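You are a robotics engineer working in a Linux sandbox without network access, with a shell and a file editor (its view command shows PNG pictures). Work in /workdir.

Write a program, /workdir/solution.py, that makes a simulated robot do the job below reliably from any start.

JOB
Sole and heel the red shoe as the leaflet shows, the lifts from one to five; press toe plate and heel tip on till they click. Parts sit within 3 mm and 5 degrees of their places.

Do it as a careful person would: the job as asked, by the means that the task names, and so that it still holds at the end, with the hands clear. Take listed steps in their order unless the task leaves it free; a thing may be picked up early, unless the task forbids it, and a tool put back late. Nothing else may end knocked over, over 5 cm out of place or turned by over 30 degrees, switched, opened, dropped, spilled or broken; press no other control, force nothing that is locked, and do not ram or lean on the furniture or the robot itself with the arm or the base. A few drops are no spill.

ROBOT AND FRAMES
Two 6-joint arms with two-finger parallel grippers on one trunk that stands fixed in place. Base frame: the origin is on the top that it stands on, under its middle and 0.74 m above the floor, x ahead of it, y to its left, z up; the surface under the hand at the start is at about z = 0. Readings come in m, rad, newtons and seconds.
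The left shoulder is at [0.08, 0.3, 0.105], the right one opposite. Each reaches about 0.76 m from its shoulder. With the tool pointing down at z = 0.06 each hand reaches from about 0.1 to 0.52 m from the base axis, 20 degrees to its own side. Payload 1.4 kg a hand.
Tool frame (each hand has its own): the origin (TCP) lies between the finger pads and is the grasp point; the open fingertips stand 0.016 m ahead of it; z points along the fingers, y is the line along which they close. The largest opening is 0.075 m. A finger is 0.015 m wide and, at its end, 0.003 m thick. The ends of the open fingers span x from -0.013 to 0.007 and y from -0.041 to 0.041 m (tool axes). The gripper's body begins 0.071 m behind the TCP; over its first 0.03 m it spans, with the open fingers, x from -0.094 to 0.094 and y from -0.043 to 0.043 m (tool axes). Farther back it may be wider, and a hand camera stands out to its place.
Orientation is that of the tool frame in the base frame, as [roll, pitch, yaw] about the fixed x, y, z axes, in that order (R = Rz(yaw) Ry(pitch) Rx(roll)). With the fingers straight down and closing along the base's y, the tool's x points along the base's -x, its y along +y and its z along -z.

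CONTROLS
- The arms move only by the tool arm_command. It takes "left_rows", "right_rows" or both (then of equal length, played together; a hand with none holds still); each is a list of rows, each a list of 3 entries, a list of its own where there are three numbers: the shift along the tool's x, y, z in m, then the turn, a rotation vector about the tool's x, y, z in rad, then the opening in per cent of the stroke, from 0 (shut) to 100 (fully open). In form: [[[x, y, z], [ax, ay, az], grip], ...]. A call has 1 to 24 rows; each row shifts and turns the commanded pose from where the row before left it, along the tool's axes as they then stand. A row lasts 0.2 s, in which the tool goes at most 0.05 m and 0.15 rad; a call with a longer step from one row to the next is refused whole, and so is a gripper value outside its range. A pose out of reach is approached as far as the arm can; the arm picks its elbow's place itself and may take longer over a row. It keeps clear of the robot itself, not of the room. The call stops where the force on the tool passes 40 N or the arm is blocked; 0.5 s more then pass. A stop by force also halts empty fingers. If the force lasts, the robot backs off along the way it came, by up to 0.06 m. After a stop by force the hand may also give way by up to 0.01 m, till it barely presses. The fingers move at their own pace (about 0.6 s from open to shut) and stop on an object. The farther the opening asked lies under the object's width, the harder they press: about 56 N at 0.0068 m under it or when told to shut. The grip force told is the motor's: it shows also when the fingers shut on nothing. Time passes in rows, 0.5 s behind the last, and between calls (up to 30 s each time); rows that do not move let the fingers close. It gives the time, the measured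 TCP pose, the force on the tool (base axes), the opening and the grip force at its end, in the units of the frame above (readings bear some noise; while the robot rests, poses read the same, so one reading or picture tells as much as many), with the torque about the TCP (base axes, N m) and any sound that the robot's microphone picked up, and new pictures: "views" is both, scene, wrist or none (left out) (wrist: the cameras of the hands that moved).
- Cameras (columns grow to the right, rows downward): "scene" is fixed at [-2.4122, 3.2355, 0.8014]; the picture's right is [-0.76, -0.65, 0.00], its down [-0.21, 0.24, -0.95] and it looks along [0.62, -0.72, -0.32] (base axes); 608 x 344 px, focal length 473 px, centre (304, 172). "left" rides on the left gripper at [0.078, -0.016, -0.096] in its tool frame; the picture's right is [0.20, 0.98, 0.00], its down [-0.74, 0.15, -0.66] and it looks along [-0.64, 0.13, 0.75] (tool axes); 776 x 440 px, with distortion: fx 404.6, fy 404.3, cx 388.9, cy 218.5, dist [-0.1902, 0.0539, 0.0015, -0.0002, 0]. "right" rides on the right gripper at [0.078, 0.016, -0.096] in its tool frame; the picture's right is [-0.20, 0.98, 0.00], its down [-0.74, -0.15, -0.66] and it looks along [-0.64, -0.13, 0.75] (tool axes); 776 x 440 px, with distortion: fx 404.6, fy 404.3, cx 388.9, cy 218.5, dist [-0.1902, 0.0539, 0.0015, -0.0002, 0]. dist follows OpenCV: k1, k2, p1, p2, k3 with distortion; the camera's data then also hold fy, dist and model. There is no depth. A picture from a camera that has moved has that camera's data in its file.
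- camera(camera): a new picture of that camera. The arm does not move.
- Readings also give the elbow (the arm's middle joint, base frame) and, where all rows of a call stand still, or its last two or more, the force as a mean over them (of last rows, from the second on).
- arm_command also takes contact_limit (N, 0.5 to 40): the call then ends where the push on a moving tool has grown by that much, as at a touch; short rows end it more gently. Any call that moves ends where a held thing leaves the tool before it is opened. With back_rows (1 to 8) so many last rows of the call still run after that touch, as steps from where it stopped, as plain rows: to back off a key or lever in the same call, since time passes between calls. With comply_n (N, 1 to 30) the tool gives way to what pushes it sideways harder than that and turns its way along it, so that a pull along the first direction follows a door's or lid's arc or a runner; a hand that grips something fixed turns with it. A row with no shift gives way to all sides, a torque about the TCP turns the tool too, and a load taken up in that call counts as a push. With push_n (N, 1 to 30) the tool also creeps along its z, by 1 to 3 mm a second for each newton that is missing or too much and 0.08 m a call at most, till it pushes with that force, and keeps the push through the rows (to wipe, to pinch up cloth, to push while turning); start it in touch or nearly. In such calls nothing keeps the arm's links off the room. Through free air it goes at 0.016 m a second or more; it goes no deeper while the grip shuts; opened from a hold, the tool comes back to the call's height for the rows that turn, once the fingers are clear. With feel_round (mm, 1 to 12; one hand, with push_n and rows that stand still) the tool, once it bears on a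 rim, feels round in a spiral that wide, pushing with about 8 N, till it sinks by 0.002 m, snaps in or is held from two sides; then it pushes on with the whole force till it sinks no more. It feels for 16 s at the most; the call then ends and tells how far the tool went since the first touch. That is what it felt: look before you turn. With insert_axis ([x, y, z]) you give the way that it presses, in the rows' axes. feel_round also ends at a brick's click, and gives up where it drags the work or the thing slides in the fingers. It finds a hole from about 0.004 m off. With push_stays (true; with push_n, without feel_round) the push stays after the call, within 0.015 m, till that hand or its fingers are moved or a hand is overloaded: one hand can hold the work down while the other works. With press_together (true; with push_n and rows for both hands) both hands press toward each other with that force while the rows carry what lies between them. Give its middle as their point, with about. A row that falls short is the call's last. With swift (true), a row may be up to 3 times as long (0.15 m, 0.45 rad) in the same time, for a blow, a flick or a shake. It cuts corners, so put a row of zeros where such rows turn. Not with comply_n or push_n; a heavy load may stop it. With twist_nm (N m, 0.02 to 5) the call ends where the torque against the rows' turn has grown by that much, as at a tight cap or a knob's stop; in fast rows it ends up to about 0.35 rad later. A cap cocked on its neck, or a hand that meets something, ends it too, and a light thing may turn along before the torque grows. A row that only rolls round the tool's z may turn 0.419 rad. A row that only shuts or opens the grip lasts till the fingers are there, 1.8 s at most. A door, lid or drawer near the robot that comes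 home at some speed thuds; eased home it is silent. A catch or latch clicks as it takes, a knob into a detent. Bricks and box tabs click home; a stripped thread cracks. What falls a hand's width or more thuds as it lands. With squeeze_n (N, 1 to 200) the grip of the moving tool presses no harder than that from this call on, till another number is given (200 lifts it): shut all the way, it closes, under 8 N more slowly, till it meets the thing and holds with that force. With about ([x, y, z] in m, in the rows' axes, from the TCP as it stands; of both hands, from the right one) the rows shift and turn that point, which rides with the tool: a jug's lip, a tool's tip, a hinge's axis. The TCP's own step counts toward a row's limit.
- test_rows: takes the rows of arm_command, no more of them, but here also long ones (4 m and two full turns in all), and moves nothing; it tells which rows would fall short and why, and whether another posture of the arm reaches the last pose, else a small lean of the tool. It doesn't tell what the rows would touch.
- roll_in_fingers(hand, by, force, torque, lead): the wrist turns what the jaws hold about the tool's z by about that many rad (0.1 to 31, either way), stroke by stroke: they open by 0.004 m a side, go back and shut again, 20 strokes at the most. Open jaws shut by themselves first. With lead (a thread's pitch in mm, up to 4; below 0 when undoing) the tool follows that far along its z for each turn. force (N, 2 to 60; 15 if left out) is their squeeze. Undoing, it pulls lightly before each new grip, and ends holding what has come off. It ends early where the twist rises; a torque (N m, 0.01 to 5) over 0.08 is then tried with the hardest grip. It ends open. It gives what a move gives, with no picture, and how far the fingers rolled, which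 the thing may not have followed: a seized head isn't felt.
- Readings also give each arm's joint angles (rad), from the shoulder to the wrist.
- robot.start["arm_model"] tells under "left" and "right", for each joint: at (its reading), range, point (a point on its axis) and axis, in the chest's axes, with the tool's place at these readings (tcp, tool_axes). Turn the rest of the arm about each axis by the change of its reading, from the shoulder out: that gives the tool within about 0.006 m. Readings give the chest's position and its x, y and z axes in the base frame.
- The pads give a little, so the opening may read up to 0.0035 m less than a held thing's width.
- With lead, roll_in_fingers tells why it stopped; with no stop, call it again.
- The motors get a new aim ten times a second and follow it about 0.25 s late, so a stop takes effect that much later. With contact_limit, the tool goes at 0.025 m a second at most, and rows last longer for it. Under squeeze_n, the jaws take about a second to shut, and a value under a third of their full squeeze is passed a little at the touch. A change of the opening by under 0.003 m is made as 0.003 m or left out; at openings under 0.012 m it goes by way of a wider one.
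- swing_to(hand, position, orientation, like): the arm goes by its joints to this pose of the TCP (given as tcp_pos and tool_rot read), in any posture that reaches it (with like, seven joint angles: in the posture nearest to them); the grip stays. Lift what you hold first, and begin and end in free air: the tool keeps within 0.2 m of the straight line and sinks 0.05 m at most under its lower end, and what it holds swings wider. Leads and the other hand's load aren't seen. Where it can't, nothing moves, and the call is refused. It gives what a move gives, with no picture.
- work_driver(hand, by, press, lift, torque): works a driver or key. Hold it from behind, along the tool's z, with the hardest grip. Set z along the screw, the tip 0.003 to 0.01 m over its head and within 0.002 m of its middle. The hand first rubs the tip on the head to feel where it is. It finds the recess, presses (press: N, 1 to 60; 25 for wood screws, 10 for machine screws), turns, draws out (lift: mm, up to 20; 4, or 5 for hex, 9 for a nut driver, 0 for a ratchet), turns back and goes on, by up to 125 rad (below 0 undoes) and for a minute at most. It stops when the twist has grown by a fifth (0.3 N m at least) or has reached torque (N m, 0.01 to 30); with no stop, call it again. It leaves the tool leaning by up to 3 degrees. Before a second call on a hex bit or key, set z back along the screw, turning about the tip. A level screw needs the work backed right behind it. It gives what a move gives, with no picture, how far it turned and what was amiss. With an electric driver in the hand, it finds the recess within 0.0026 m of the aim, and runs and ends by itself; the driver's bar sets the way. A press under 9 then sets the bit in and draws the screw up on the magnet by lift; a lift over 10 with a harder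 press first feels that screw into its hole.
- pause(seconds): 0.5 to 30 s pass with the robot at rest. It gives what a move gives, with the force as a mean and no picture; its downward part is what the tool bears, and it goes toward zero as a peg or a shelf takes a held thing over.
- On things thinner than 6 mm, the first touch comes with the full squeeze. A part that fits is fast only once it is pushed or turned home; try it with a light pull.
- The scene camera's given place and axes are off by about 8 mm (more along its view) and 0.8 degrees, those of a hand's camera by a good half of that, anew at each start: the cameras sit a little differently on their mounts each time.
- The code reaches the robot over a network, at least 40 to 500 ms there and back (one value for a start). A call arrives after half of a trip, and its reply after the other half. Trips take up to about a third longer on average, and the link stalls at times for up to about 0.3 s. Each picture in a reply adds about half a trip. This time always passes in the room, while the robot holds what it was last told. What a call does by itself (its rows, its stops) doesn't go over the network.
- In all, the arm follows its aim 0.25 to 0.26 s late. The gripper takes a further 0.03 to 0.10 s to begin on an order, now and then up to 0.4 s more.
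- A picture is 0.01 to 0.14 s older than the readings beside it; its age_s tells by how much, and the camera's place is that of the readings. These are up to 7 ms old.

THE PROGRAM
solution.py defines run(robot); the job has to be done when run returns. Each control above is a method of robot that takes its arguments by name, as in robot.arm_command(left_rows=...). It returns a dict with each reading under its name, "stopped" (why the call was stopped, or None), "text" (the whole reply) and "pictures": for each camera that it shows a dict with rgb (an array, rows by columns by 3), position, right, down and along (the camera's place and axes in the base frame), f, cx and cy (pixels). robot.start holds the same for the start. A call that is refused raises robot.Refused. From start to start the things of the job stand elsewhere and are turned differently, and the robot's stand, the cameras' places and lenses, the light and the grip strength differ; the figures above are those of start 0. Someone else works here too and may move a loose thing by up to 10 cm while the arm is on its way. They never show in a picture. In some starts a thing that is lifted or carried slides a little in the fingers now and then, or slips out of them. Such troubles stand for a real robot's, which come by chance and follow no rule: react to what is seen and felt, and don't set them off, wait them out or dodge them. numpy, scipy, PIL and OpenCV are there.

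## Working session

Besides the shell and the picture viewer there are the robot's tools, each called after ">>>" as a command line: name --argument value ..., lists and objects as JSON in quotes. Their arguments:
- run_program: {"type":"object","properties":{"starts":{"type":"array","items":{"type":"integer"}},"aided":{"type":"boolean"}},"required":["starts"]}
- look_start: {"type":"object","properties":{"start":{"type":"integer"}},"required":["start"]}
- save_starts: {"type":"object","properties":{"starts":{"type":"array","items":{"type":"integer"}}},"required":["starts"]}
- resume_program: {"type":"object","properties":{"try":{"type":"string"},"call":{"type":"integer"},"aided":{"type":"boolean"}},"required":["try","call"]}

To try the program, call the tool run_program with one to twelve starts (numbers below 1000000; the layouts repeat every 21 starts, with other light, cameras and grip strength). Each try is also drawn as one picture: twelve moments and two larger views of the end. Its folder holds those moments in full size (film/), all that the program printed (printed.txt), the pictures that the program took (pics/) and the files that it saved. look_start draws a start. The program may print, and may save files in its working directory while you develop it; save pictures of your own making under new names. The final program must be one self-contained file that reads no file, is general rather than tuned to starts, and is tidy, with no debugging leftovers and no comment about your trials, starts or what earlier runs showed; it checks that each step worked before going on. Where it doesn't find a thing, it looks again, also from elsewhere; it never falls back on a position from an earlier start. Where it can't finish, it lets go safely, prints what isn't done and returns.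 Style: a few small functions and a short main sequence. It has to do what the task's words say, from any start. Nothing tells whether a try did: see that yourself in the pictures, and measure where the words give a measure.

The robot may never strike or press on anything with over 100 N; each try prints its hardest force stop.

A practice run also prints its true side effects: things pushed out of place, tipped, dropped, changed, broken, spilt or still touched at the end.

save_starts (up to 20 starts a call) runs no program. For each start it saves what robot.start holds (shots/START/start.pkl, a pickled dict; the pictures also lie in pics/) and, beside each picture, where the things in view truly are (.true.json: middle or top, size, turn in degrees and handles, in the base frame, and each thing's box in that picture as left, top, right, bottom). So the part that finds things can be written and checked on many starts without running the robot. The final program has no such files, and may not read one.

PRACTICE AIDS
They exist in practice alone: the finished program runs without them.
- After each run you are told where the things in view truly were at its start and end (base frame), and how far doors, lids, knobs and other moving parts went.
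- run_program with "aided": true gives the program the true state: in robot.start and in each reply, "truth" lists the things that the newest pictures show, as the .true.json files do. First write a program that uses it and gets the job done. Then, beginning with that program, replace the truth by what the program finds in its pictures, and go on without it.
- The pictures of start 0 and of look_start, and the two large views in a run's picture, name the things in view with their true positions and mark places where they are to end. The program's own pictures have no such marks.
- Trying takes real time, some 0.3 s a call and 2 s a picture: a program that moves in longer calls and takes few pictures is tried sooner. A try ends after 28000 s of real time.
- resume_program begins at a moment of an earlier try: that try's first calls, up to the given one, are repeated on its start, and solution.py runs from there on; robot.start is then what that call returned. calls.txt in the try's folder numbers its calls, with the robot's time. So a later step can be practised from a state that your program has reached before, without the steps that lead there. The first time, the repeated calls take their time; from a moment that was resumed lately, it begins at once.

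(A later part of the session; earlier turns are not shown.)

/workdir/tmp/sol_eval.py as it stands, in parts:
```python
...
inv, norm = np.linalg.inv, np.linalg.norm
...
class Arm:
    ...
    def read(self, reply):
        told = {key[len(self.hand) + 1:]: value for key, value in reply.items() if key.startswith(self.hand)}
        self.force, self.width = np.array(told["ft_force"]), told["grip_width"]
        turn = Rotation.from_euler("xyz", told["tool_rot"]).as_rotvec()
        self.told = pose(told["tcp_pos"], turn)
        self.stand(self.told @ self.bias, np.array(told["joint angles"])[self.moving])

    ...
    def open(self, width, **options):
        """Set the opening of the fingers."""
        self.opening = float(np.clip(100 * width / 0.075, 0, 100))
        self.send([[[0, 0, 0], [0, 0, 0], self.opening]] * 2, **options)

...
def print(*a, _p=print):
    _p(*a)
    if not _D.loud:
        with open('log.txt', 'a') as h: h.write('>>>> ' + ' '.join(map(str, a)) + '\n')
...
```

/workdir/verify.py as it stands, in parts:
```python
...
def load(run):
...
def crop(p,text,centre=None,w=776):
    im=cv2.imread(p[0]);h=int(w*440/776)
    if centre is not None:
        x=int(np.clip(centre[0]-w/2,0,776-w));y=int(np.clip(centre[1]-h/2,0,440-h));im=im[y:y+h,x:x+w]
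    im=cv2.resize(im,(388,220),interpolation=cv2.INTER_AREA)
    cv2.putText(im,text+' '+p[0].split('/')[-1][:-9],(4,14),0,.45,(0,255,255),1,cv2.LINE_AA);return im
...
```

>>> run_program --starts '[104,117,118,119,120,121,122,123,124,126]' --aided false

```text
start 104: the program ran to its end; ended at 640 s after 569 calls; force stops 0; side effects: none; picture: runs/060_start104/film.png
truly, at the start (base frame, m): leather sole middle [0.372, 0.345, 0.04], turned -92.0 degrees; heel lift middle [0.26, -0.143, 0.023], turned -75.0 degrees; heel lift middle [0.153, -0.078, 0.023], turned -75.0 degrees; heel lift middle [0.317, -0.033, 0.023], turned -75.0 degrees; heel lift middle [0.178, -0.167, 0.023], turned -75.0 degrees; heel lift middle [0.236, -0.057, 0.023], turned -75.0 degrees; rubber heel tip middle [0.342, -0.123, 0.023], turned -75.0 degrees; parts board middle [0.313, 0.348, 0.027], turned -92.0 degrees; leaflet middle [0.598, 0.223, 0.133], turned -83.0 degrees; parts board middle [0.249, -0.103, 0.01], turned -75.0 degrees
truly, at the end (base frame, m): leather sole middle [0.339, 0.115, 0.139], turned -90.0 degrees; heel lift middle [0.341, 0.2, 0.127], turned -90.0 degrees; heel lift middle [0.341, 0.199, 0.133], turned -90.0 degrees; heel lift middle [0.341, 0.198, 0.139], turned -90.0 degrees; heel lift middle [0.341, 0.198, 0.145], turned -90.0 degrees; heel lift middle [0.341, 0.197, 0.151], turned -90.0 degrees; toe plate middle [0.336, 0.014, 0.16], turned -90.0 degrees; rubber heel tip middle [0.341, 0.196, 0.158], turned -90.0 degrees; parts board middle [0.313, 0.348, 0.027], turned -92.0 degrees; parts board middle [0.249, -0.103, 0.01], turned -75.0 degrees; leaflet middle [0.598, 0.223, 0.133], turned -83.0 degrees

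start 117: the program ran to its end; ended at 957 s after 729 calls; force stops 1, the hardest at 47 N; side effects: none; picture: runs/060_start117/film.png
truly, at the start (base frame, m): shank middle [0.244, 0.487, 0.039], turned -100.0 degrees; cork filler middle [0.227, 0.382, 0.022], turned -100.0 degrees; leather sole middle [0.342, 0.417, 0.04], turned -100.0 degrees; heel lift middle [0.436, -0.186, 0.023], turned -72.0 degrees; heel lift middle [0.328, -0.125, 0.023], turned -72.0 degrees; heel lift middle [0.49, -0.074, 0.023], turned -72.0 degrees; heel lift middle [0.356, -0.214, 0.023], turned -72.0 degrees; heel lift middle [0.409, -0.101, 0.023], turned -72.0 degrees; toe plate middle [0.217, 0.323, 0.022], turned -100.0 degrees; rubber heel tip middle [0.518, -0.164, 0.023], turned -72.0 degrees; leaflet middle [0.558, 0.222, 0.133], turned -96.0 degrees; parts board middle [0.284, 0.427, 0.027], turned -100.0 degrees; parts board middle [0.424, -0.147, 0.01], turned -72.0 degrees
truly, at the end (base frame, m): leather sole middle [0.339, 0.115, 0.139], turned -90.0 degrees; heel lift middle [0.341, 0.199, 0.127], turned -90.0 degrees; heel lift middle [0.341, 0.199, 0.133], turned -90.0 degrees; heel lift middle [0.341, 0.198, 0.139], turned -90.0 degrees; heel lift middle [0.341, 0.198, 0.145], turned -90.0 degrees; heel lift middle [0.341, 0.197, 0.151], turned -90.0 degrees; toe plate middle [0.336, 0.014, 0.16], turned -90.0 degrees; rubber heel tip middle [0.341, 0.196, 0.158], turned -90.0 degrees; parts board middle [0.284, 0.427, 0.027], turned -100.0 degrees; parts board middle [0.424, -0.147, 0.01], turned -72.0 degrees; leaflet middle [0.558, 0.222, 0.133], turned -96.0 degrees; knurled nut middle [0.215, 0.79, 0.007], turned -180.0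 degrees
The lift 4 is not where it was.
The heel tip does not show in the fingers.

start 118: the program ran to its end; ended at 936 s after 654 calls; force stops 0; side effects: none; picture: runs/060_start118/film.png
truly, at the start (base frame, m): cork filler middle [0.315, 0.312, 0.022], turned -62.0 degrees; leather sole middle [0.384, 0.41, 0.04], turned -62.0 degrees; toe plate middle [0.344, 0.259, 0.022], turned -62.0 degrees; parts board middle [0.332, 0.382, 0.027], turned -62.0 degrees; leaflet middle [0.622, 0.236, 0.133], turned -88.0 degrees; parts board middle [0.229, -0.153, 0.01], turned -92.0 degrees
truly, at the end (base frame, m): leather sole middle [0.339, 0.115, 0.139], turned -90.0 degrees; heel lift middle [0.341, 0.199, 0.127], turned -90.0 degrees; heel lift middle [0.341, 0.198, 0.133], turned -89.0 degrees; heel lift middle [0.341, 0.198, 0.139], turned -90.0 degrees; heel lift middle [0.341, 0.198, 0.145], turned -90.0 degrees; heel lift middle [0.341, 0.197, 0.151], turned -90.0 degrees; toe plate middle [0.336, 0.014, 0.16], turned -90.0 degrees; rubber heel tip middle [0.341, 0.196, 0.158], turned -90.0 degrees; parts board middle [0.332, 0.382, 0.027], turned -62.0 degrees; parts board middle [0.229, -0.153, 0.01], turned -92.0 degrees; leaflet middle [0.622, 0.236, 0.133], turned -88.0 degrees
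The lift 5 is not where it was.

start 119: the program ran to its end; ended at 731 s after 620 calls; force stops 0; side effects: none; picture: runs/060_start119/film.png
truly, at the start (base frame, m): cork filler middle [0.303, 0.314, 0.022], turned -69.0 degrees; leather sole middle [0.385, 0.402, 0.04], turned -69.0 degrees; heel lift middle [0.368, -0.198, 0.023], turned -101.0 degrees; heel lift middle [0.302, -0.092, 0.023], turned -101.0 degrees; heel lift middle [0.469, -0.125, 0.023], turned -101.0 degrees; heel lift middle [0.385, -0.11, 0.023], turned -101.0 degrees; rubber heel tip middle [0.451, -0.217, 0.023], turned -101.0 degrees; parts board middle [0.33, 0.381, 0.027], turned -69.0 degrees; parts board middle [0.376, -0.157, 0.01], turned -101.0 degrees; leaflet middle [0.614, 0.186, 0.133], turned -88.0 degrees
truly, at the end (base frame, m): leather sole middle [0.339, 0.115, 0.139], turned -90.0 degrees; heel lift middle [0.341, 0.2, 0.127], turned -90.0 degrees; heel lift middle [0.341, 0.199, 0.133], turned -90.0 degrees; heel lift middle [0.341, 0.199, 0.139], turned -90.0 degrees; heel lift middle [0.341, 0.198, 0.145], turned -90.0 degrees; heel lift middle [0.341, 0.197, 0.151], turned -90.0 degrees; toe plate middle [0.336, 0.014, 0.16], turned -90.0 degrees; rubber heel tip middle [0.341, 0.196, 0.158], turned -90.0 degrees; parts board middle [0.33, 0.381, 0.027], turned -69.0 degrees; parts board middle [0.376, -0.157, 0.01], turned -101.0 degrees; leaflet middle [0.614, 0.186, 0.133], turned -88.0 degrees

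start 120: the program ran to its end; ended at 855 s after 654 calls; force stops 0; side effects: none; picture: runs/060_start120/film.png
truly, at the start (base frame, m): cork filler middle [0.251, 0.295, 0.022], turned -83.0 degrees; leather sole middle [0.351, 0.362, 0.04], turned -83.0 degrees; heel lift middle [0.347, -0.151, 0.023], turned -101.0 degrees; heel lift middle [0.28, -0.045, 0.023], turned -101.0 degrees; heel lift middle [0.447, -0.077, 0.023], turned -101.0 degrees; toe plate middle [0.259, 0.235, 0.022], turned -83.0 degrees; rubber heel tip middle [0.43, -0.169, 0.023], turned -101.0 degrees; parts board middle [0.293, 0.355, 0.027], turned -83.0 degrees; leaflet middle [0.564, 0.243, 0.133], turned -83.0 degrees; parts board middle [0.354, -0.11, 0.01], turned -101.0 degrees
truly, at the end (base frame, m): leather sole middle [0.339, 0.115, 0.139], turned -90.0 degrees; heel lift middle [0.341, 0.2, 0.127], turned -90.0 degrees; heel lift middle [0.341, 0.199, 0.133], turned -90.0 degrees; heel lift middle [0.341, 0.198, 0.139], turned -90.0 degrees; heel lift middle [0.341, 0.198, 0.145], turned -90.0 degrees; heel lift middle [0.341, 0.197, 0.151], turned -90.0 degrees; toe plate middle [0.336, 0.014, 0.16], turned -90.0 degrees; rubber heel tip middle [0.341, 0.196, 0.158], turned -90.0 degrees; parts board middle [0.293, 0.355, 0.027], turned -83.0 degrees; parts board middle [0.354, -0.11, 0.01], turned -101.0 degrees; leaflet middle [0.564, 0.243, 0.133], turned -83.0 degrees

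start 121: the program ran to its end; ended at 763 s after 612 calls; force stops 0; side effects: none; picture: runs/060_start121/film.png
truly, at the start (base frame, m): shank middle [0.309, 0.46, 0.039], turned -79.0 degrees; cork filler middle [0.331, 0.356, 0.022], turned -79.0 degrees; leather sole middle [0.426, 0.43, 0.04], turned -79.0 degrees; toe plate middle [0.342, 0.297, 0.022], turned -79.0 degrees; parts board middle [0.368, 0.418, 0.027], turned -79.0 degrees; leaflet middle [0.625, 0.188, 0.133], turned -89.0 degrees; parts board middle [0.264, -0.123, 0.01], turned -110.0 degrees
truly, at the end (base frame, m): leather sole middle [0.339, 0.115, 0.139], turned -90.0 degrees; heel lift middle [0.341, 0.2, 0.127], turned -90.0 degrees; heel lift middle [0.341, 0.198, 0.133], turned -90.0 degrees; heel lift middle [0.341, 0.198, 0.139], turned -90.0 degrees; heel lift middle [0.341, 0.197, 0.145], turned -90.0 degrees; heel lift middle [0.341, 0.196, 0.151], turned -90.0 degrees; toe plate middle [0.336, 0.014, 0.16], turned -90.0 degrees; rubber heel tip middle [0.341, 0.196, 0.158], turned -89.0 degrees; parts board middle [0.368, 0.418, 0.027], turned -79.0 degrees; parts board middle [0.264, -0.123, 0.01], turned -110.0 degrees

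start 122: the program ran to its end; ended at 745 s after 621 calls; force stops 0; side effects: none; picture: runs/060_start122/film.png
truly, at the start (base frame, m): shank middle [0.293, 0.446, 0.039], turned -112.0 degrees; leather sole middle [0.374, 0.357, 0.04], turned -112.0 degrees; heel lift middle [0.226, -0.103, 0.023], turned -84.0 degrees; heel lift middle [0.395, -0.086, 0.023], turned -84.0 degrees; heel lift middle [0.31, -0.096, 0.023], turned -84.0 degrees; rubber heel tip middle [0.404, -0.18, 0.023], turned -84.0 degrees; parts board middle [0.32, 0.379, 0.027], turned -112.0 degrees; parts board middle [0.315, -0.144, 0.01], turned -84.0 degrees; leaflet middle [0.606, 0.208, 0.133], turned -88.0 degrees
truly, at the end (base frame, m): leather sole middle [0.339, 0.115, 0.139], turned -90.0 degrees; heel lift middle [0.341, 0.2, 0.127], turned -90.0 degrees; heel lift middle [0.341, 0.199, 0.133], turned -90.0 degrees; heel lift middle [0.341, 0.198, 0.139], turned -90.0 degrees; heel lift middle [0.341, 0.198, 0.145], turned -90.0 degrees; heel lift middle [0.341, 0.197, 0.151], turned -90.0 degrees; toe plate middle [0.336, 0.014, 0.16], turned -90.0 degrees; rubber heel tip middle [0.341, 0.196, 0.158], turned -90.0 degrees; parts board middle [0.32, 0.379, 0.027], turned -112.0 degrees; parts board middle [0.315, -0.144, 0.01], turned -84.0 degrees; leaflet middle [0.606, 0.208, 0.133], turned -88.0 degrees

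start 123: the program ran to its end; ended at 901 s after 705 calls; force stops 0; side effects: none; picture: runs/060_start123/film.png
truly, at the start (base frame, m): shank middle [0.301, 0.426, 0.039], turned -95.0 degrees; cork filler middle [0.293, 0.32, 0.022], turned -95.0 degrees; leather sole middle [0.405, 0.365, 0.04], turned -95.0 degrees; heel lift middle [0.448, -0.169, 0.023], turned -104.0 degrees; heel lift middle [0.387, -0.059, 0.023], turned -104.0 degrees; heel lift middle [0.552, -0.101, 0.023], turned -104.0 degrees; heel lift middle [0.365, -0.15, 0.023], turned -104.0 degrees; heel lift middle [0.469, -0.082, 0.023], turned -104.0 degrees; rubber heel tip middle [0.529, -0.192, 0.023], turned -104.0 degrees; parts board middle [0.346, 0.37, 0.027], turned -95.0 degrees; leaflet middle [0.597, 0.234, 0.133], turned -88.0 degrees; parts board middle [0.458, -0.128, 0.01], turned -104.0 degrees
truly, at the end (base frame, m): leather sole middle [0.339, 0.115, 0.139], turned -90.0 degrees; heel lift middle [0.341, 0.199, 0.127], turned -90.0 degrees; heel lift middle [0.341, 0.199, 0.133], turned -90.0 degrees; heel lift middle [0.341, 0.198, 0.139], turned -90.0 degrees; heel lift middle [0.341, 0.198, 0.145], turned -90.0 degrees; heel lift middle [0.341, 0.197, 0.151], turned -90.0 degrees; toe plate middle [0.336, 0.014, 0.16], turned -90.0 degrees; rubber heel tip middle [0.341, 0.196, 0.158], turned -90.0 degrees; parts board middle [0.346, 0.37, 0.027], turned -95.0 degrees; parts board middle [0.458, -0.128, 0.01], turned -104.0 degrees; leaflet middle [0.597, 0.234, 0.133], turned -88.0 degrees
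The toe plate slipped from the fingers.

start 124: the program ran to its end; ended at 890 s after 648 calls; force stops 0; side effects: none; picture: runs/060_start124/film.png
truly, at the start (base frame, m): leather sole middle [0.358, 0.371, 0.04], turned -100.0 degrees; heel lift middle [0.413, -0.077, 0.023], turned -85.0 degrees; rubber heel tip middle [0.42, -0.171, 0.023], turned -85.0 degrees; parts board middle [0.3, 0.381, 0.027], turned -100.0 degrees; leaflet middle [0.581, 0.234, 0.133], turned -84.0 degrees; parts board middle [0.332, -0.133, 0.01], turned -85.0 degrees
truly, at the end (base frame, m): leather sole middle [0.339, 0.115, 0.139], turned -90.0 degrees; heel lift middle [0.341, 0.199, 0.127], turned -90.0 degrees; heel lift middle [0.341, 0.199, 0.133], turned -90.0 degrees; heel lift middle [0.341, 0.198, 0.139], turned -90.0 degrees; heel lift middle [0.341, 0.198, 0.145], turned -89.0 degrees; heel lift middle [0.341, 0.197, 0.151], turned -90.0 degrees; toe plate middle [0.336, 0.014, 0.16], turned -90.0 degrees; rubber heel tip middle [0.341, 0.196, 0.158], turned -90.0 degrees; parts board middle [0.3, 0.381, 0.027], turned -100.0 degrees; parts board middle [0.332, -0.133, 0.01], turned -85.0 degrees; leaflet middle [0.581, 0.234, 0.133], turned -84.0 degrees

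start 126: the program ran to its end; ended at 818 s after 612 calls; force stops 0; side effects: none; picture: runs/060_start126/film.png
truly, at the start (base frame, m): leather sole middle [0.345, 0.419, 0.04], turned -74.0 degrees; heel lift middle [0.423, -0.196, 0.023], turned -99.0 degrees; heel lift middle [0.352, -0.093, 0.023], turned -99.0 degrees; heel lift middle [0.52, -0.119, 0.023], turned -99.0 degrees; heel lift middle [0.338, -0.185, 0.023], turned -99.0 degrees; heel lift middle [0.436, -0.107, 0.023], turned -99.0 degrees; rubber heel tip middle [0.506, -0.212, 0.023], turned -99.0 degrees; leaflet middle [0.577, 0.304, 0.133], turned -87.0 degrees; parts board middle [0.289, 0.402, 0.027], turned -74.0 degrees; parts board middle [0.429, -0.155, 0.01], turned -99.0 degrees
truly, at the end (base frame, m): leather sole middle [0.339, 0.115, 0.139], turned -90.0 degrees; heel lift middle [0.341, 0.2, 0.127], turned -90.0 degrees; heel lift middle [0.341, 0.199, 0.133], turned -90.0 degrees; heel lift middle [0.341, 0.198, 0.139], turned -90.0 degrees; heel lift middle [0.341, 0.198, 0.145], turned -90.0 degrees; heel lift middle [0.341, 0.197, 0.151], turned -90.0 degrees; toe plate middle [0.336, 0.014, 0.16], turned -90.0 degrees; rubber heel tip middle [0.341, 0.196, 0.158], turned -92.0 degrees; parts board middle [0.289, 0.402, 0.027], turned -74.0 degrees; parts board middle [0.429, -0.155, 0.01], turned -99.0 degrees; leaflet middle [0.577, 0.304, 0.133], turned -87.0 degrees
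The lift 5 slipped from the fingers.
```

```bash
cd /workdir; cmp solution.py solution_v2.py && echo same; cat verify.py; for r in runs/060_*; do echo $r $(ls $r/pics | wc -l) $(ls $r | head -20 | tr '\n' ' '); done; head -c 1500 runs/060_start117/calls.txt | cut -c1-200
```

```text
same
# python verify.py out.png RUN...: close-ups of shank+cork (before the sole), toe plate (last seen) and heel (end)
import sys,glob,json,cv2,numpy as np
def load(run):
    P=[]
    for f in sorted(glob.glob(f'runs/{run}/pics/*_left.json'),key=lambda f:int(f.split('/')[-1].split('_')[0])):
        j=json.load(open(f));j=j.get('camera',j) if isinstance(j.get('camera'),dict) else j
        R=np.array([j['right'],j['down'],j['along']]).T;c=np.array(j['position'])
        Rt=np.array([[.2,.98,0],[-.74,.15,-.66],[-.64,.13,.75]]).T
        tcp=c-R@Rt.T@np.array([.078,-.016,-.096])
        P.append((f[:-5]+'.png',R,c,tcp))
    return P
def uv(p,X):
    x=p[1].T@(X-p[2]);return np.array([388,220])+400*x[:2]/x[2],x[2]
def crop(p,text,centre=None,w=776):
    im=cv2.imread(p[0]);h=int(w*440/776)
    if centre is not None:
        x=int(np.clip(centre[0]-w/2,0,776-w));y=int(np.clip(centre[1]-h/2,0,440-h));im=im[y:y+h,x:x+w]
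    im=cv2.resize(im,(388,220),interpolation=cv2.INTER_AREA)
    cv2.putText(im,text+' '+p[0].split('/')[-1][:-9],(4,14),0,.45,(0,255,255),1,cv2.LINE_AA);return im
rows=[]
for run in sys.argv[2:]:
    P=load(run);end=P[-1];heel=end[3]
    def near(p,X,r): return np.linalg.norm((p[3]-X)[:2])<r and p[3][2]>.125
    toeX=heel+np.array([-.005,-.185,0]);corkX=heel+np.array([-.003,-.146,0]);shankX=heel+np.array([0,-.05,0])
    t=[i for i,p in enumerate(P) if near(p,toeX,.022)][-1]
    c=[i for i,p in enumerate(P[:t]) if near(p,corkX,.02) and p[3][2]<.215][-1]
    s0=[i for i,p in enumerate(P[:c]) if near(p,shankX,.025) and p[3][2]<.19]
    s=s0[-1]
    rows.append(np.hstack([crop(P[s],run[4:]+' shank',(388,150),520),crop(P[c],'cork',(388,150),520),crop(P[t],'toe',(388,150),420),crop(end,'heel',(388,150),420)]))
cv2.imwrite(sys.argv[1],np.vstack(rows))
runs/060_start104 432 calls.txt film film.png pics printed.txt solution.py
runs/060_start117 534 calls.txt film film.png pics printed.txt solution.py
runs/060_start118 478 calls.txt film film.png pics printed.txt solution.py
runs/060_start119 468 calls.txt film film.png pics printed.txt solution.py
runs/060_start120 500 calls.txt film film.png pics printed.txt solution.py
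runs/060_start121 476 calls.txt film film.png pics printed.txt solution.py
runs/060_start122 460 calls.txt film film.png pics printed.txt solution.py
runs/060_start123 534 calls.txt film film.png pics printed.txt solution.py
runs/060_start124 484 calls.txt film film.png pics printed.txt solution.py
runs/060_start126 466 calls.txt film film.png pics printed.txt solution.py
1 3.0 s arm_command
2 3.1 s camera
3 5.9 s arm_command
4 6.0 s camera
5 8.4 s arm_command
6 8.6 s camera
7 10.7 s arm_command
8 10.9 s camera
9 12.9 s arm_command
10 13.1 s camera
11 15.7 s arm_command
12 15.9 s camera
13 19.5 s arm_command
14 19.7 s camera
15 22.8 s arm_command
16 22.9 s camera
17 27.0 s arm_command
18 27.2 s camera
19 30.6 s arm_command
20 34.7 s arm_command
21 34.9 s camera
22 37.0 s arm_command
23 37.2 s camera
24 40.4 s arm_command
25 40.6 s camera
26 44.6 s arm_command
27 45.9 s arm_command
28 46.1 s camera
29 48.0 s arm_command
30 48.2 s camera
31 51.1 s arm_command
32 51.3 s camera
33 53.7 s arm_command
34 53.9 s camera
35 57.3 s arm_command
36 57.5 s camera
37 60.5 s arm_command
38 62.9 s arm_command
39 63.1 s camera
40 67.6 s arm_command
41 67.8 s camera
42 68.3 s test_rows
43 69.4 s arm_command
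44 70.7 s arm_command
45 70.9 s camera
46 73.2 s arm_command
47 73.3 s camera
48 75.0 s arm_command
49 76.0 s arm_command
50 76.2 s camera
51 77.4 s arm_command
52 77.5 s camera
53 78.6 s arm_command
54 78.8 s camera
55 79.8 s arm_command
56 80.0 s camera
57 81.4 s arm_command
58 82.5 s arm_command
59 82.7 s camera
60 88.3 s arm_command
61 88.4 s camera
62 89.9 s arm_command
63 90.1 s camera
64 91.3 s arm_command
65 91.5 s camera
66 92.8 s arm_command
67 92.9 s camera
68 94.6 s arm_command
69 94.7 s camera
70 97.7 s arm_command
71 97.8 s camera
72 99.2 s arm_command
73 99.4 s camera
74 101.0 s arm_command
75 101.2 s camera
76 102.5 s arm_command
77 103.7 s a
```

View /workdir/runs/060_start104/film.png

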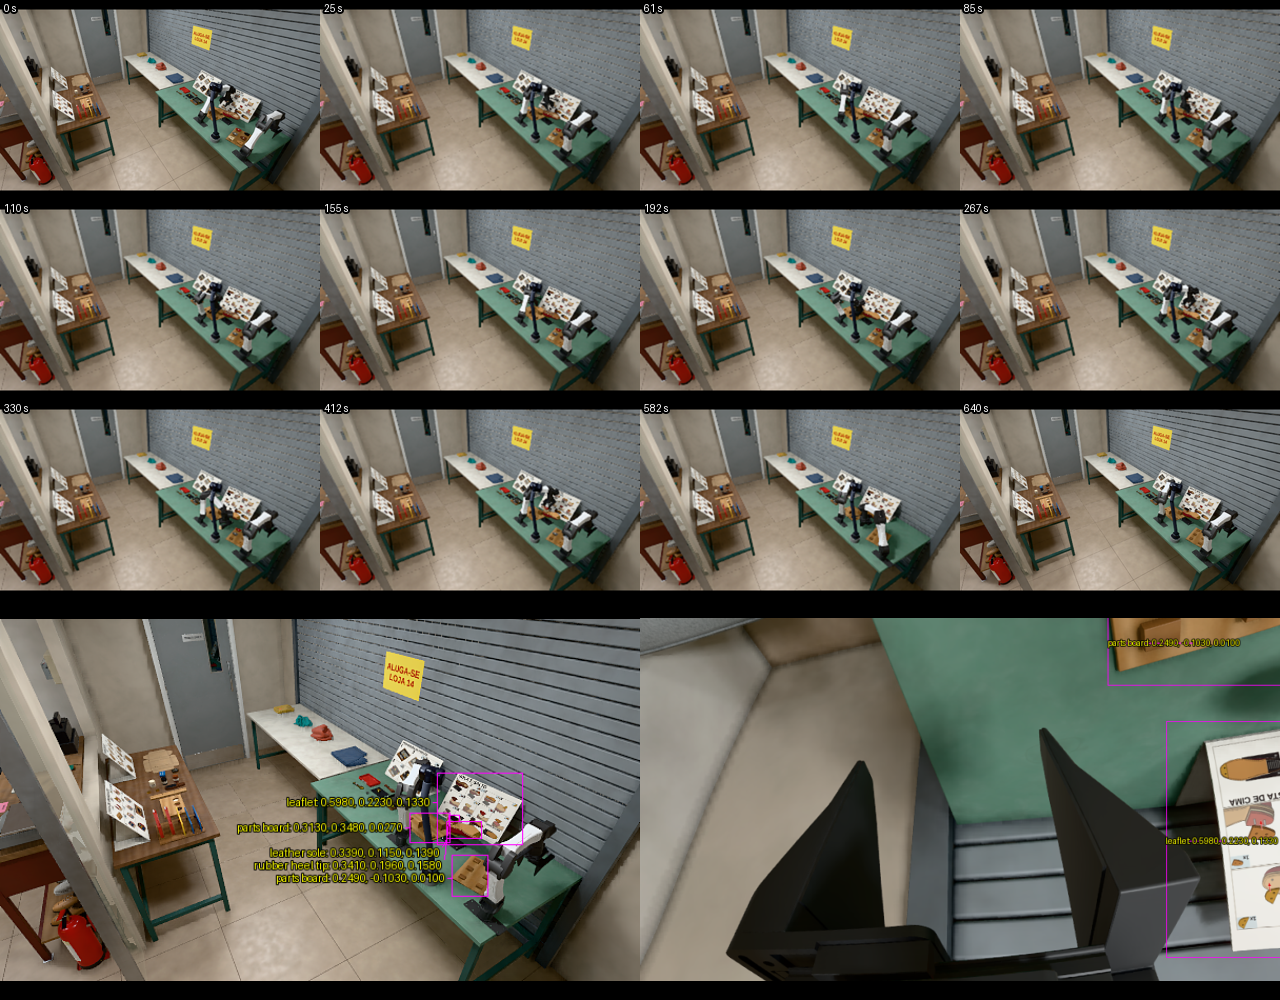

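```bash
cd /workdir; python - <<'E'
s=open('verify.py').read()
s=s.replace("P=load(run);end=P[-1];heel=end[3]","P=load(run);last=P[-1];end=[p for p in P[:-1] if np.linalg.norm(p[3][:2]-(.335,.197))<.03 and .15<p[3][2]<.23][-1];P=P[:[p[0] for p in P].index(end[0])+1];heel=end[3]")
s=s.replace("crop(P[t],'toe',(388,150),420),crop(end,'heel',(388,150),420)]","crop(end,'heel',(388,150),420),crop(last,'last',(388,150),640)]")
open('verify2.py','w').write(s)
E
python verify2.py tmp/v1.png 060_start104 060_start117 060_start118 060_start119 060_start120; python verify2.py tmp/v2.png 060_start121 060_start122 060_start123 060_start124 060_start126
```

```text
(no output)
```

View /workdir/tmp/v1.png

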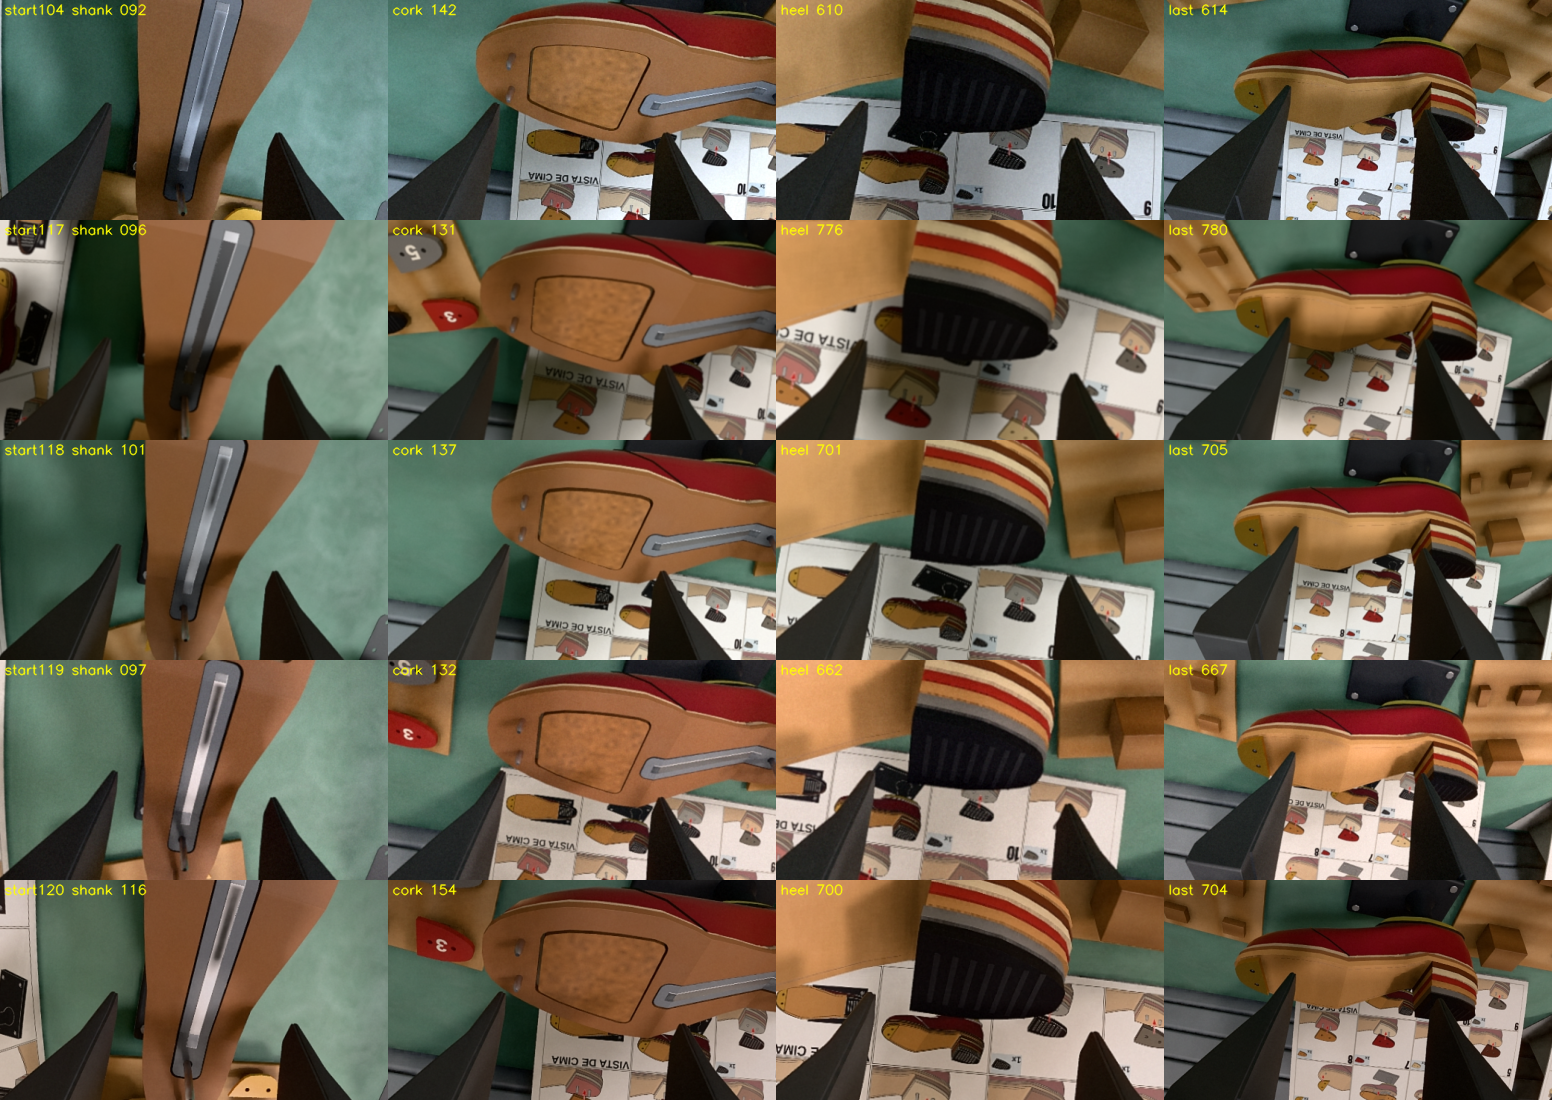

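View /workdir/tmp/v2.png

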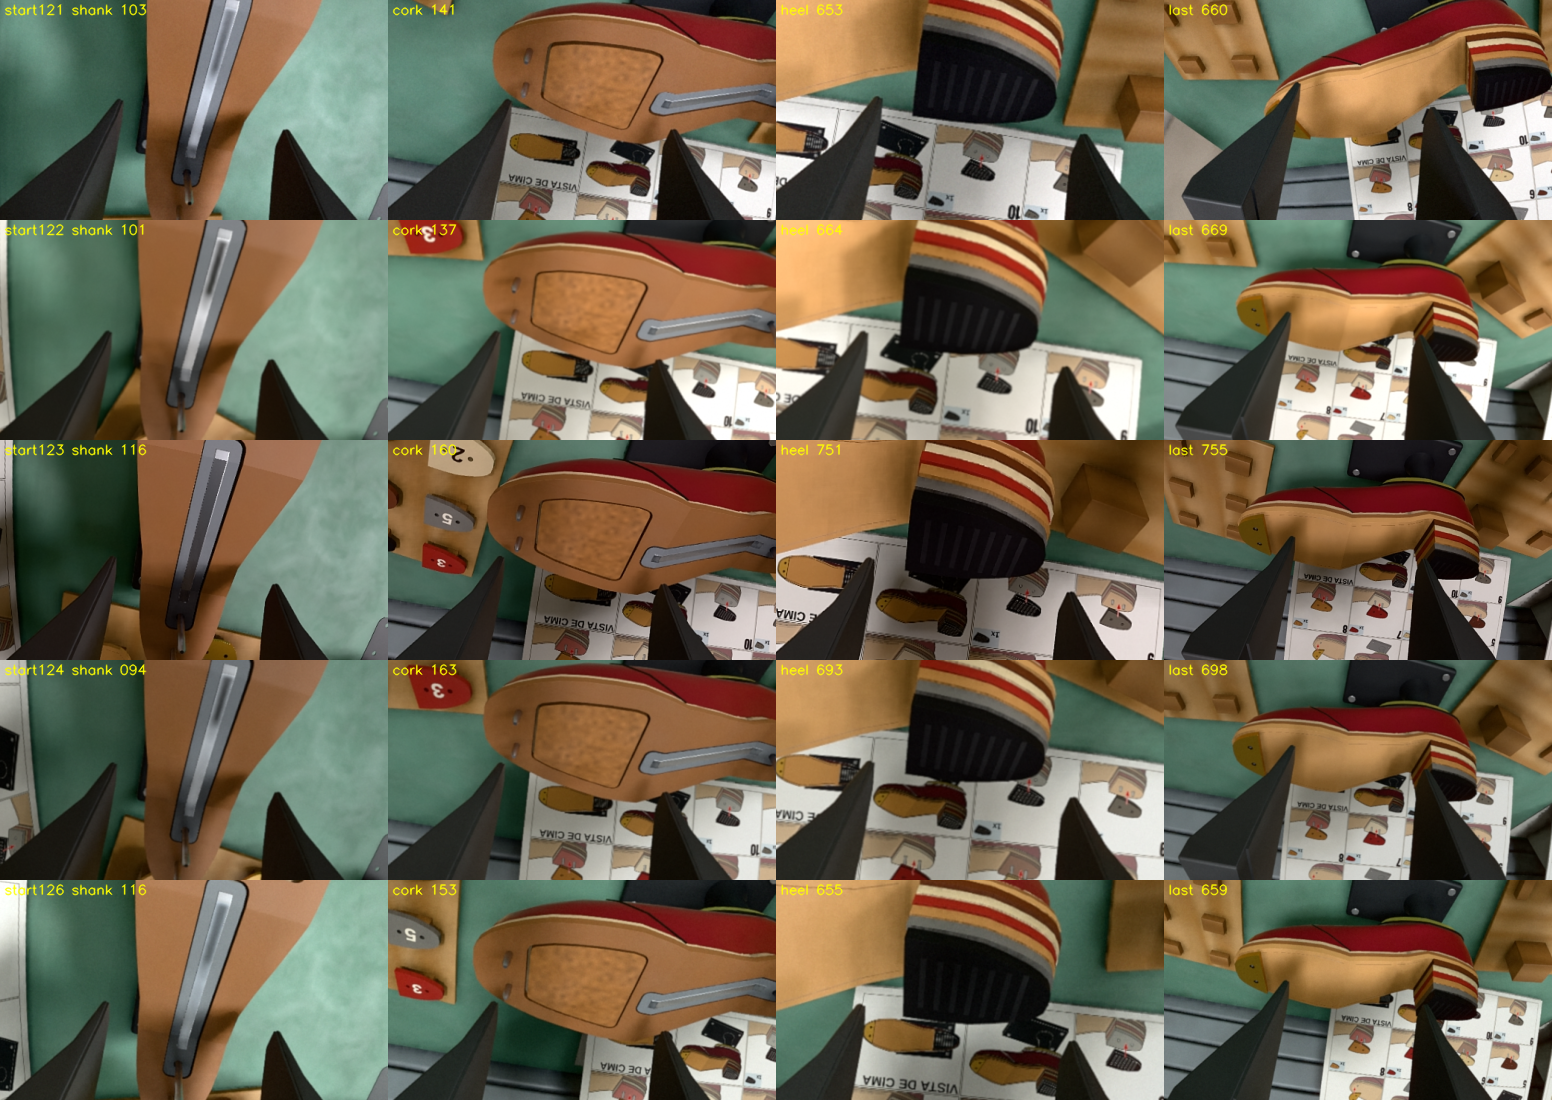

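```bash
cd /workdir; cat runs/060_start117/printed.txt | cut -c1-300; grep -v -E '^[0-9]+ [0-9.]+ s (arm_command|camera|test_rows)$' runs/060_start117/calls.txt | cut -c1-250 | head -20; tail -130 runs/060_start117/calls.txt | cut -c1-60 | awk '{printf "%s:%s:%s ", $1,$2,substr($4,1,3)}'; echo; python - <<'E'
import glob,json,numpy as np
for f in sorted(glob.glob('runs/060_start117/pics/*_*.json'),key=lambda f:int(f.split('/')[-1].split('_')[0]))[-48:]:
    j=json.load(open(f));j=j.get('camera',j) if isinstance(j.get('camera'),dict) else j
    s=1 if 'left' in f else -1
    R=np.array([j['right'],j['down'],j['along']]).T;c=np.array(j['position'])
    Rt=np.array([[.2*s,.98,0],[-.74,.15*s,-.66],[-.64,.13*s,.75]]).T
    print(f.split('/')[-1][:-5],(c-R@Rt.T@np.array([.078,-.016*s,-.096])).round(3),j.get('time'))
E
```

```text
The lift 4 is not where it was.
The heel tip does not show in the fingers.
600:781.5:arm 601:781.6:cam 602:782.8:arm 603:782.9:cam 604:784.0:arm 605:784.2:cam 606:785.4:arm 607:785.6:cam 608:786.7:arm 609:786.9:cam 610:789.7:arm 611:791.0:arm 612:791.2:cam 613:791.8:tes 614:792.1:tes 615:792.6:tes 616:799.9:arm 617:801.2:arm 618:801.4:cam 619:803.1:arm 620:805.2:arm 621:806.4:arm 622:807.7:arm 623:809.0:arm 624:809.1:cam 625:816.8:arm 626:821.5:arm 627:821.6:cam 628:822.3:tes 629:823.4:arm 630:826.1:arm 631:826.3:cam 632:828.5:arm 633:828.6:cam 634:830.0:arm 635:831.1:arm 636:831.3:cam 637:832.5:arm 638:832.6:cam 639:835.0:arm 640:836.3:arm 641:836.5:cam 642:841.2:arm 643:841.3:cam 644:843.0:arm 645:843.1:cam 646:845.3:arm 647:845.4:cam 648:848.0:arm 649:848.2:cam 650:851.1:arm 651:851.3:cam 652:853.9:arm 653:854.0:cam 654:855.9:arm 655:856.0:cam 656:857.6:arm 657:857.8:cam 658:860.0:arm 659:860.2:cam 660:863.6:arm 661:863.7:cam 662:866.3:arm 663:868.4:arm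 664:869.7:arm 665:871.8:arm 666:873.0:arm 667:873.2:cam 668:875.2:arm 669:875.3:cam 670:876.0:tes 671:876.4:tes 672:876.7:tes 673:882.5:arm 674:882.6:cam 675:884.2:arm 676:887.0:arm 677:888.2:arm 678:889.3:arm 679:890.6:arm 680:890.8:cam 681:892.2:arm 682:893.3:arm 683:898.5:arm 684:898.7:cam 685:899.6:tes 686:901.1:arm 687:907.5:arm 688:907.6:cam 689:909.9:arm 690:910.1:cam 691:911.5:arm 692:912.5:arm 693:912.7:cam 694:913.9:arm 695:914.0:cam 696:916.7:arm 697:918.0:arm 698:918.1:cam 699:923.2:arm 700:923.4:cam 701:924.9:arm 702:925.0:cam 703:926.6:arm 704:926.8:cam 705:928.2:arm 706:928.3:cam 707:929.7:arm 708:929.8:cam 709:931.2:arm 710:931.3:cam 711:932.7:arm 712:932.9:cam 713:934.6:arm 714:934.8:cam 715:937.3:arm 716:939.4:arm 717:941.4:arm 718:942.5:arm 719:943.6:arm 720:944.9:arm 721:945.0:cam 722:948.3:arm 723:948.5:cam 724:949.0:cam 725:949.5:cam 726:950.9:arm 727:952.0:arm 728:956.1:arm 729:957.0:arm 
647_right [ 0.518 -0.161  0.085] None
649_right [ 0.516 -0.161  0.051] None
652_right [ 0.517 -0.163  0.043] None
654_right [ 0.518 -0.163  0.04 ] None
656_right [ 0.518 -0.163  0.04 ] None
658_right [ 0.517 -0.163  0.038] None
660_right [ 0.519 -0.162  0.04 ] None
663_right [ 0.52  -0.162  0.06 ] None
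670_right [0.212 0.123 0.066] None
676_right [0.212 0.126 0.043] None
679_left [0.174 0.115 0.088] None
683_left [0.205 0.1   0.069] None
685_left [0.207 0.102 0.037] None
688_left [0.206 0.101 0.028] None
690_left [0.205 0.1   0.023] None
693_left [0.206 0.1   0.042] None
695_left [0.338 0.186 0.201] None
698_left [0.342 0.187 0.188] None
700_left [0.342 0.187 0.188] None
702_left [0.33  0.189 0.184] None
704_left [0.342 0.189 0.177] None
706_left [0.333 0.189 0.18 ] None
708_left [0.331 0.185 0.183] None
710_left [0.325 0.188 0.196] None
712_left [0.334 0.188 0.18 ] None
714_left [0.323 0.182 0.183] None
720_left [0.324 0.182 0.197] None
722_left [0.329 0.188 0.193] None
727_left [0.214 0.101 0.081] None
734_left [0.215 0.097 0.054] None
738_left [0.175 0.111 0.086] None
742_left [0.217 0.102 0.073] None
744_left [0.214 0.101 0.042] None
747_left [0.213 0.101 0.032] None
749_left [0.213 0.101 0.026] None
752_left [0.216 0.1   0.045] None
754_left [0.335 0.187 0.201] None
756_left [0.339 0.187 0.19 ] None
758_left [0.339 0.186 0.19 ] None
760_left [0.338 0.188 0.185] None
762_left [0.339 0.187 0.186] None
764_left [0.339 0.186 0.186] None
766_left [0.338 0.187 0.185] None
768_left [0.338 0.187 0.18 ] None
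776_left [0.339 0.187 0.193] None
778_left [0.267 0.081 0.224] None
779_left [0.267 0.081 0.224] None
780_left [0.267 0.081 0.224] None
```

```bash
cd /workdir; python - <<'E'
import cv2,numpy as np
ns=[690,693,695,698,700,702,704,706,708,710,712,714,720,722,727,734]
ims=[]
for n in ns:
    im=cv2.imread(f'runs/060_start117/pics/{n}_left.png')[60:340,180:600]
    im=np.clip(255*(im/255.)**.7,0,255).astype(np.uint8)
    cv2.putText(im,str(n),(4,14),0,.5,(0,255,255),1,cv2.LINE_AA);ims.append(im)
cv2.imwrite('tmp/m.png',np.vstack([np.hstack(ims[i:i+4]) for i in range(0,16,4)]))
E
```

```text
(no output)
```

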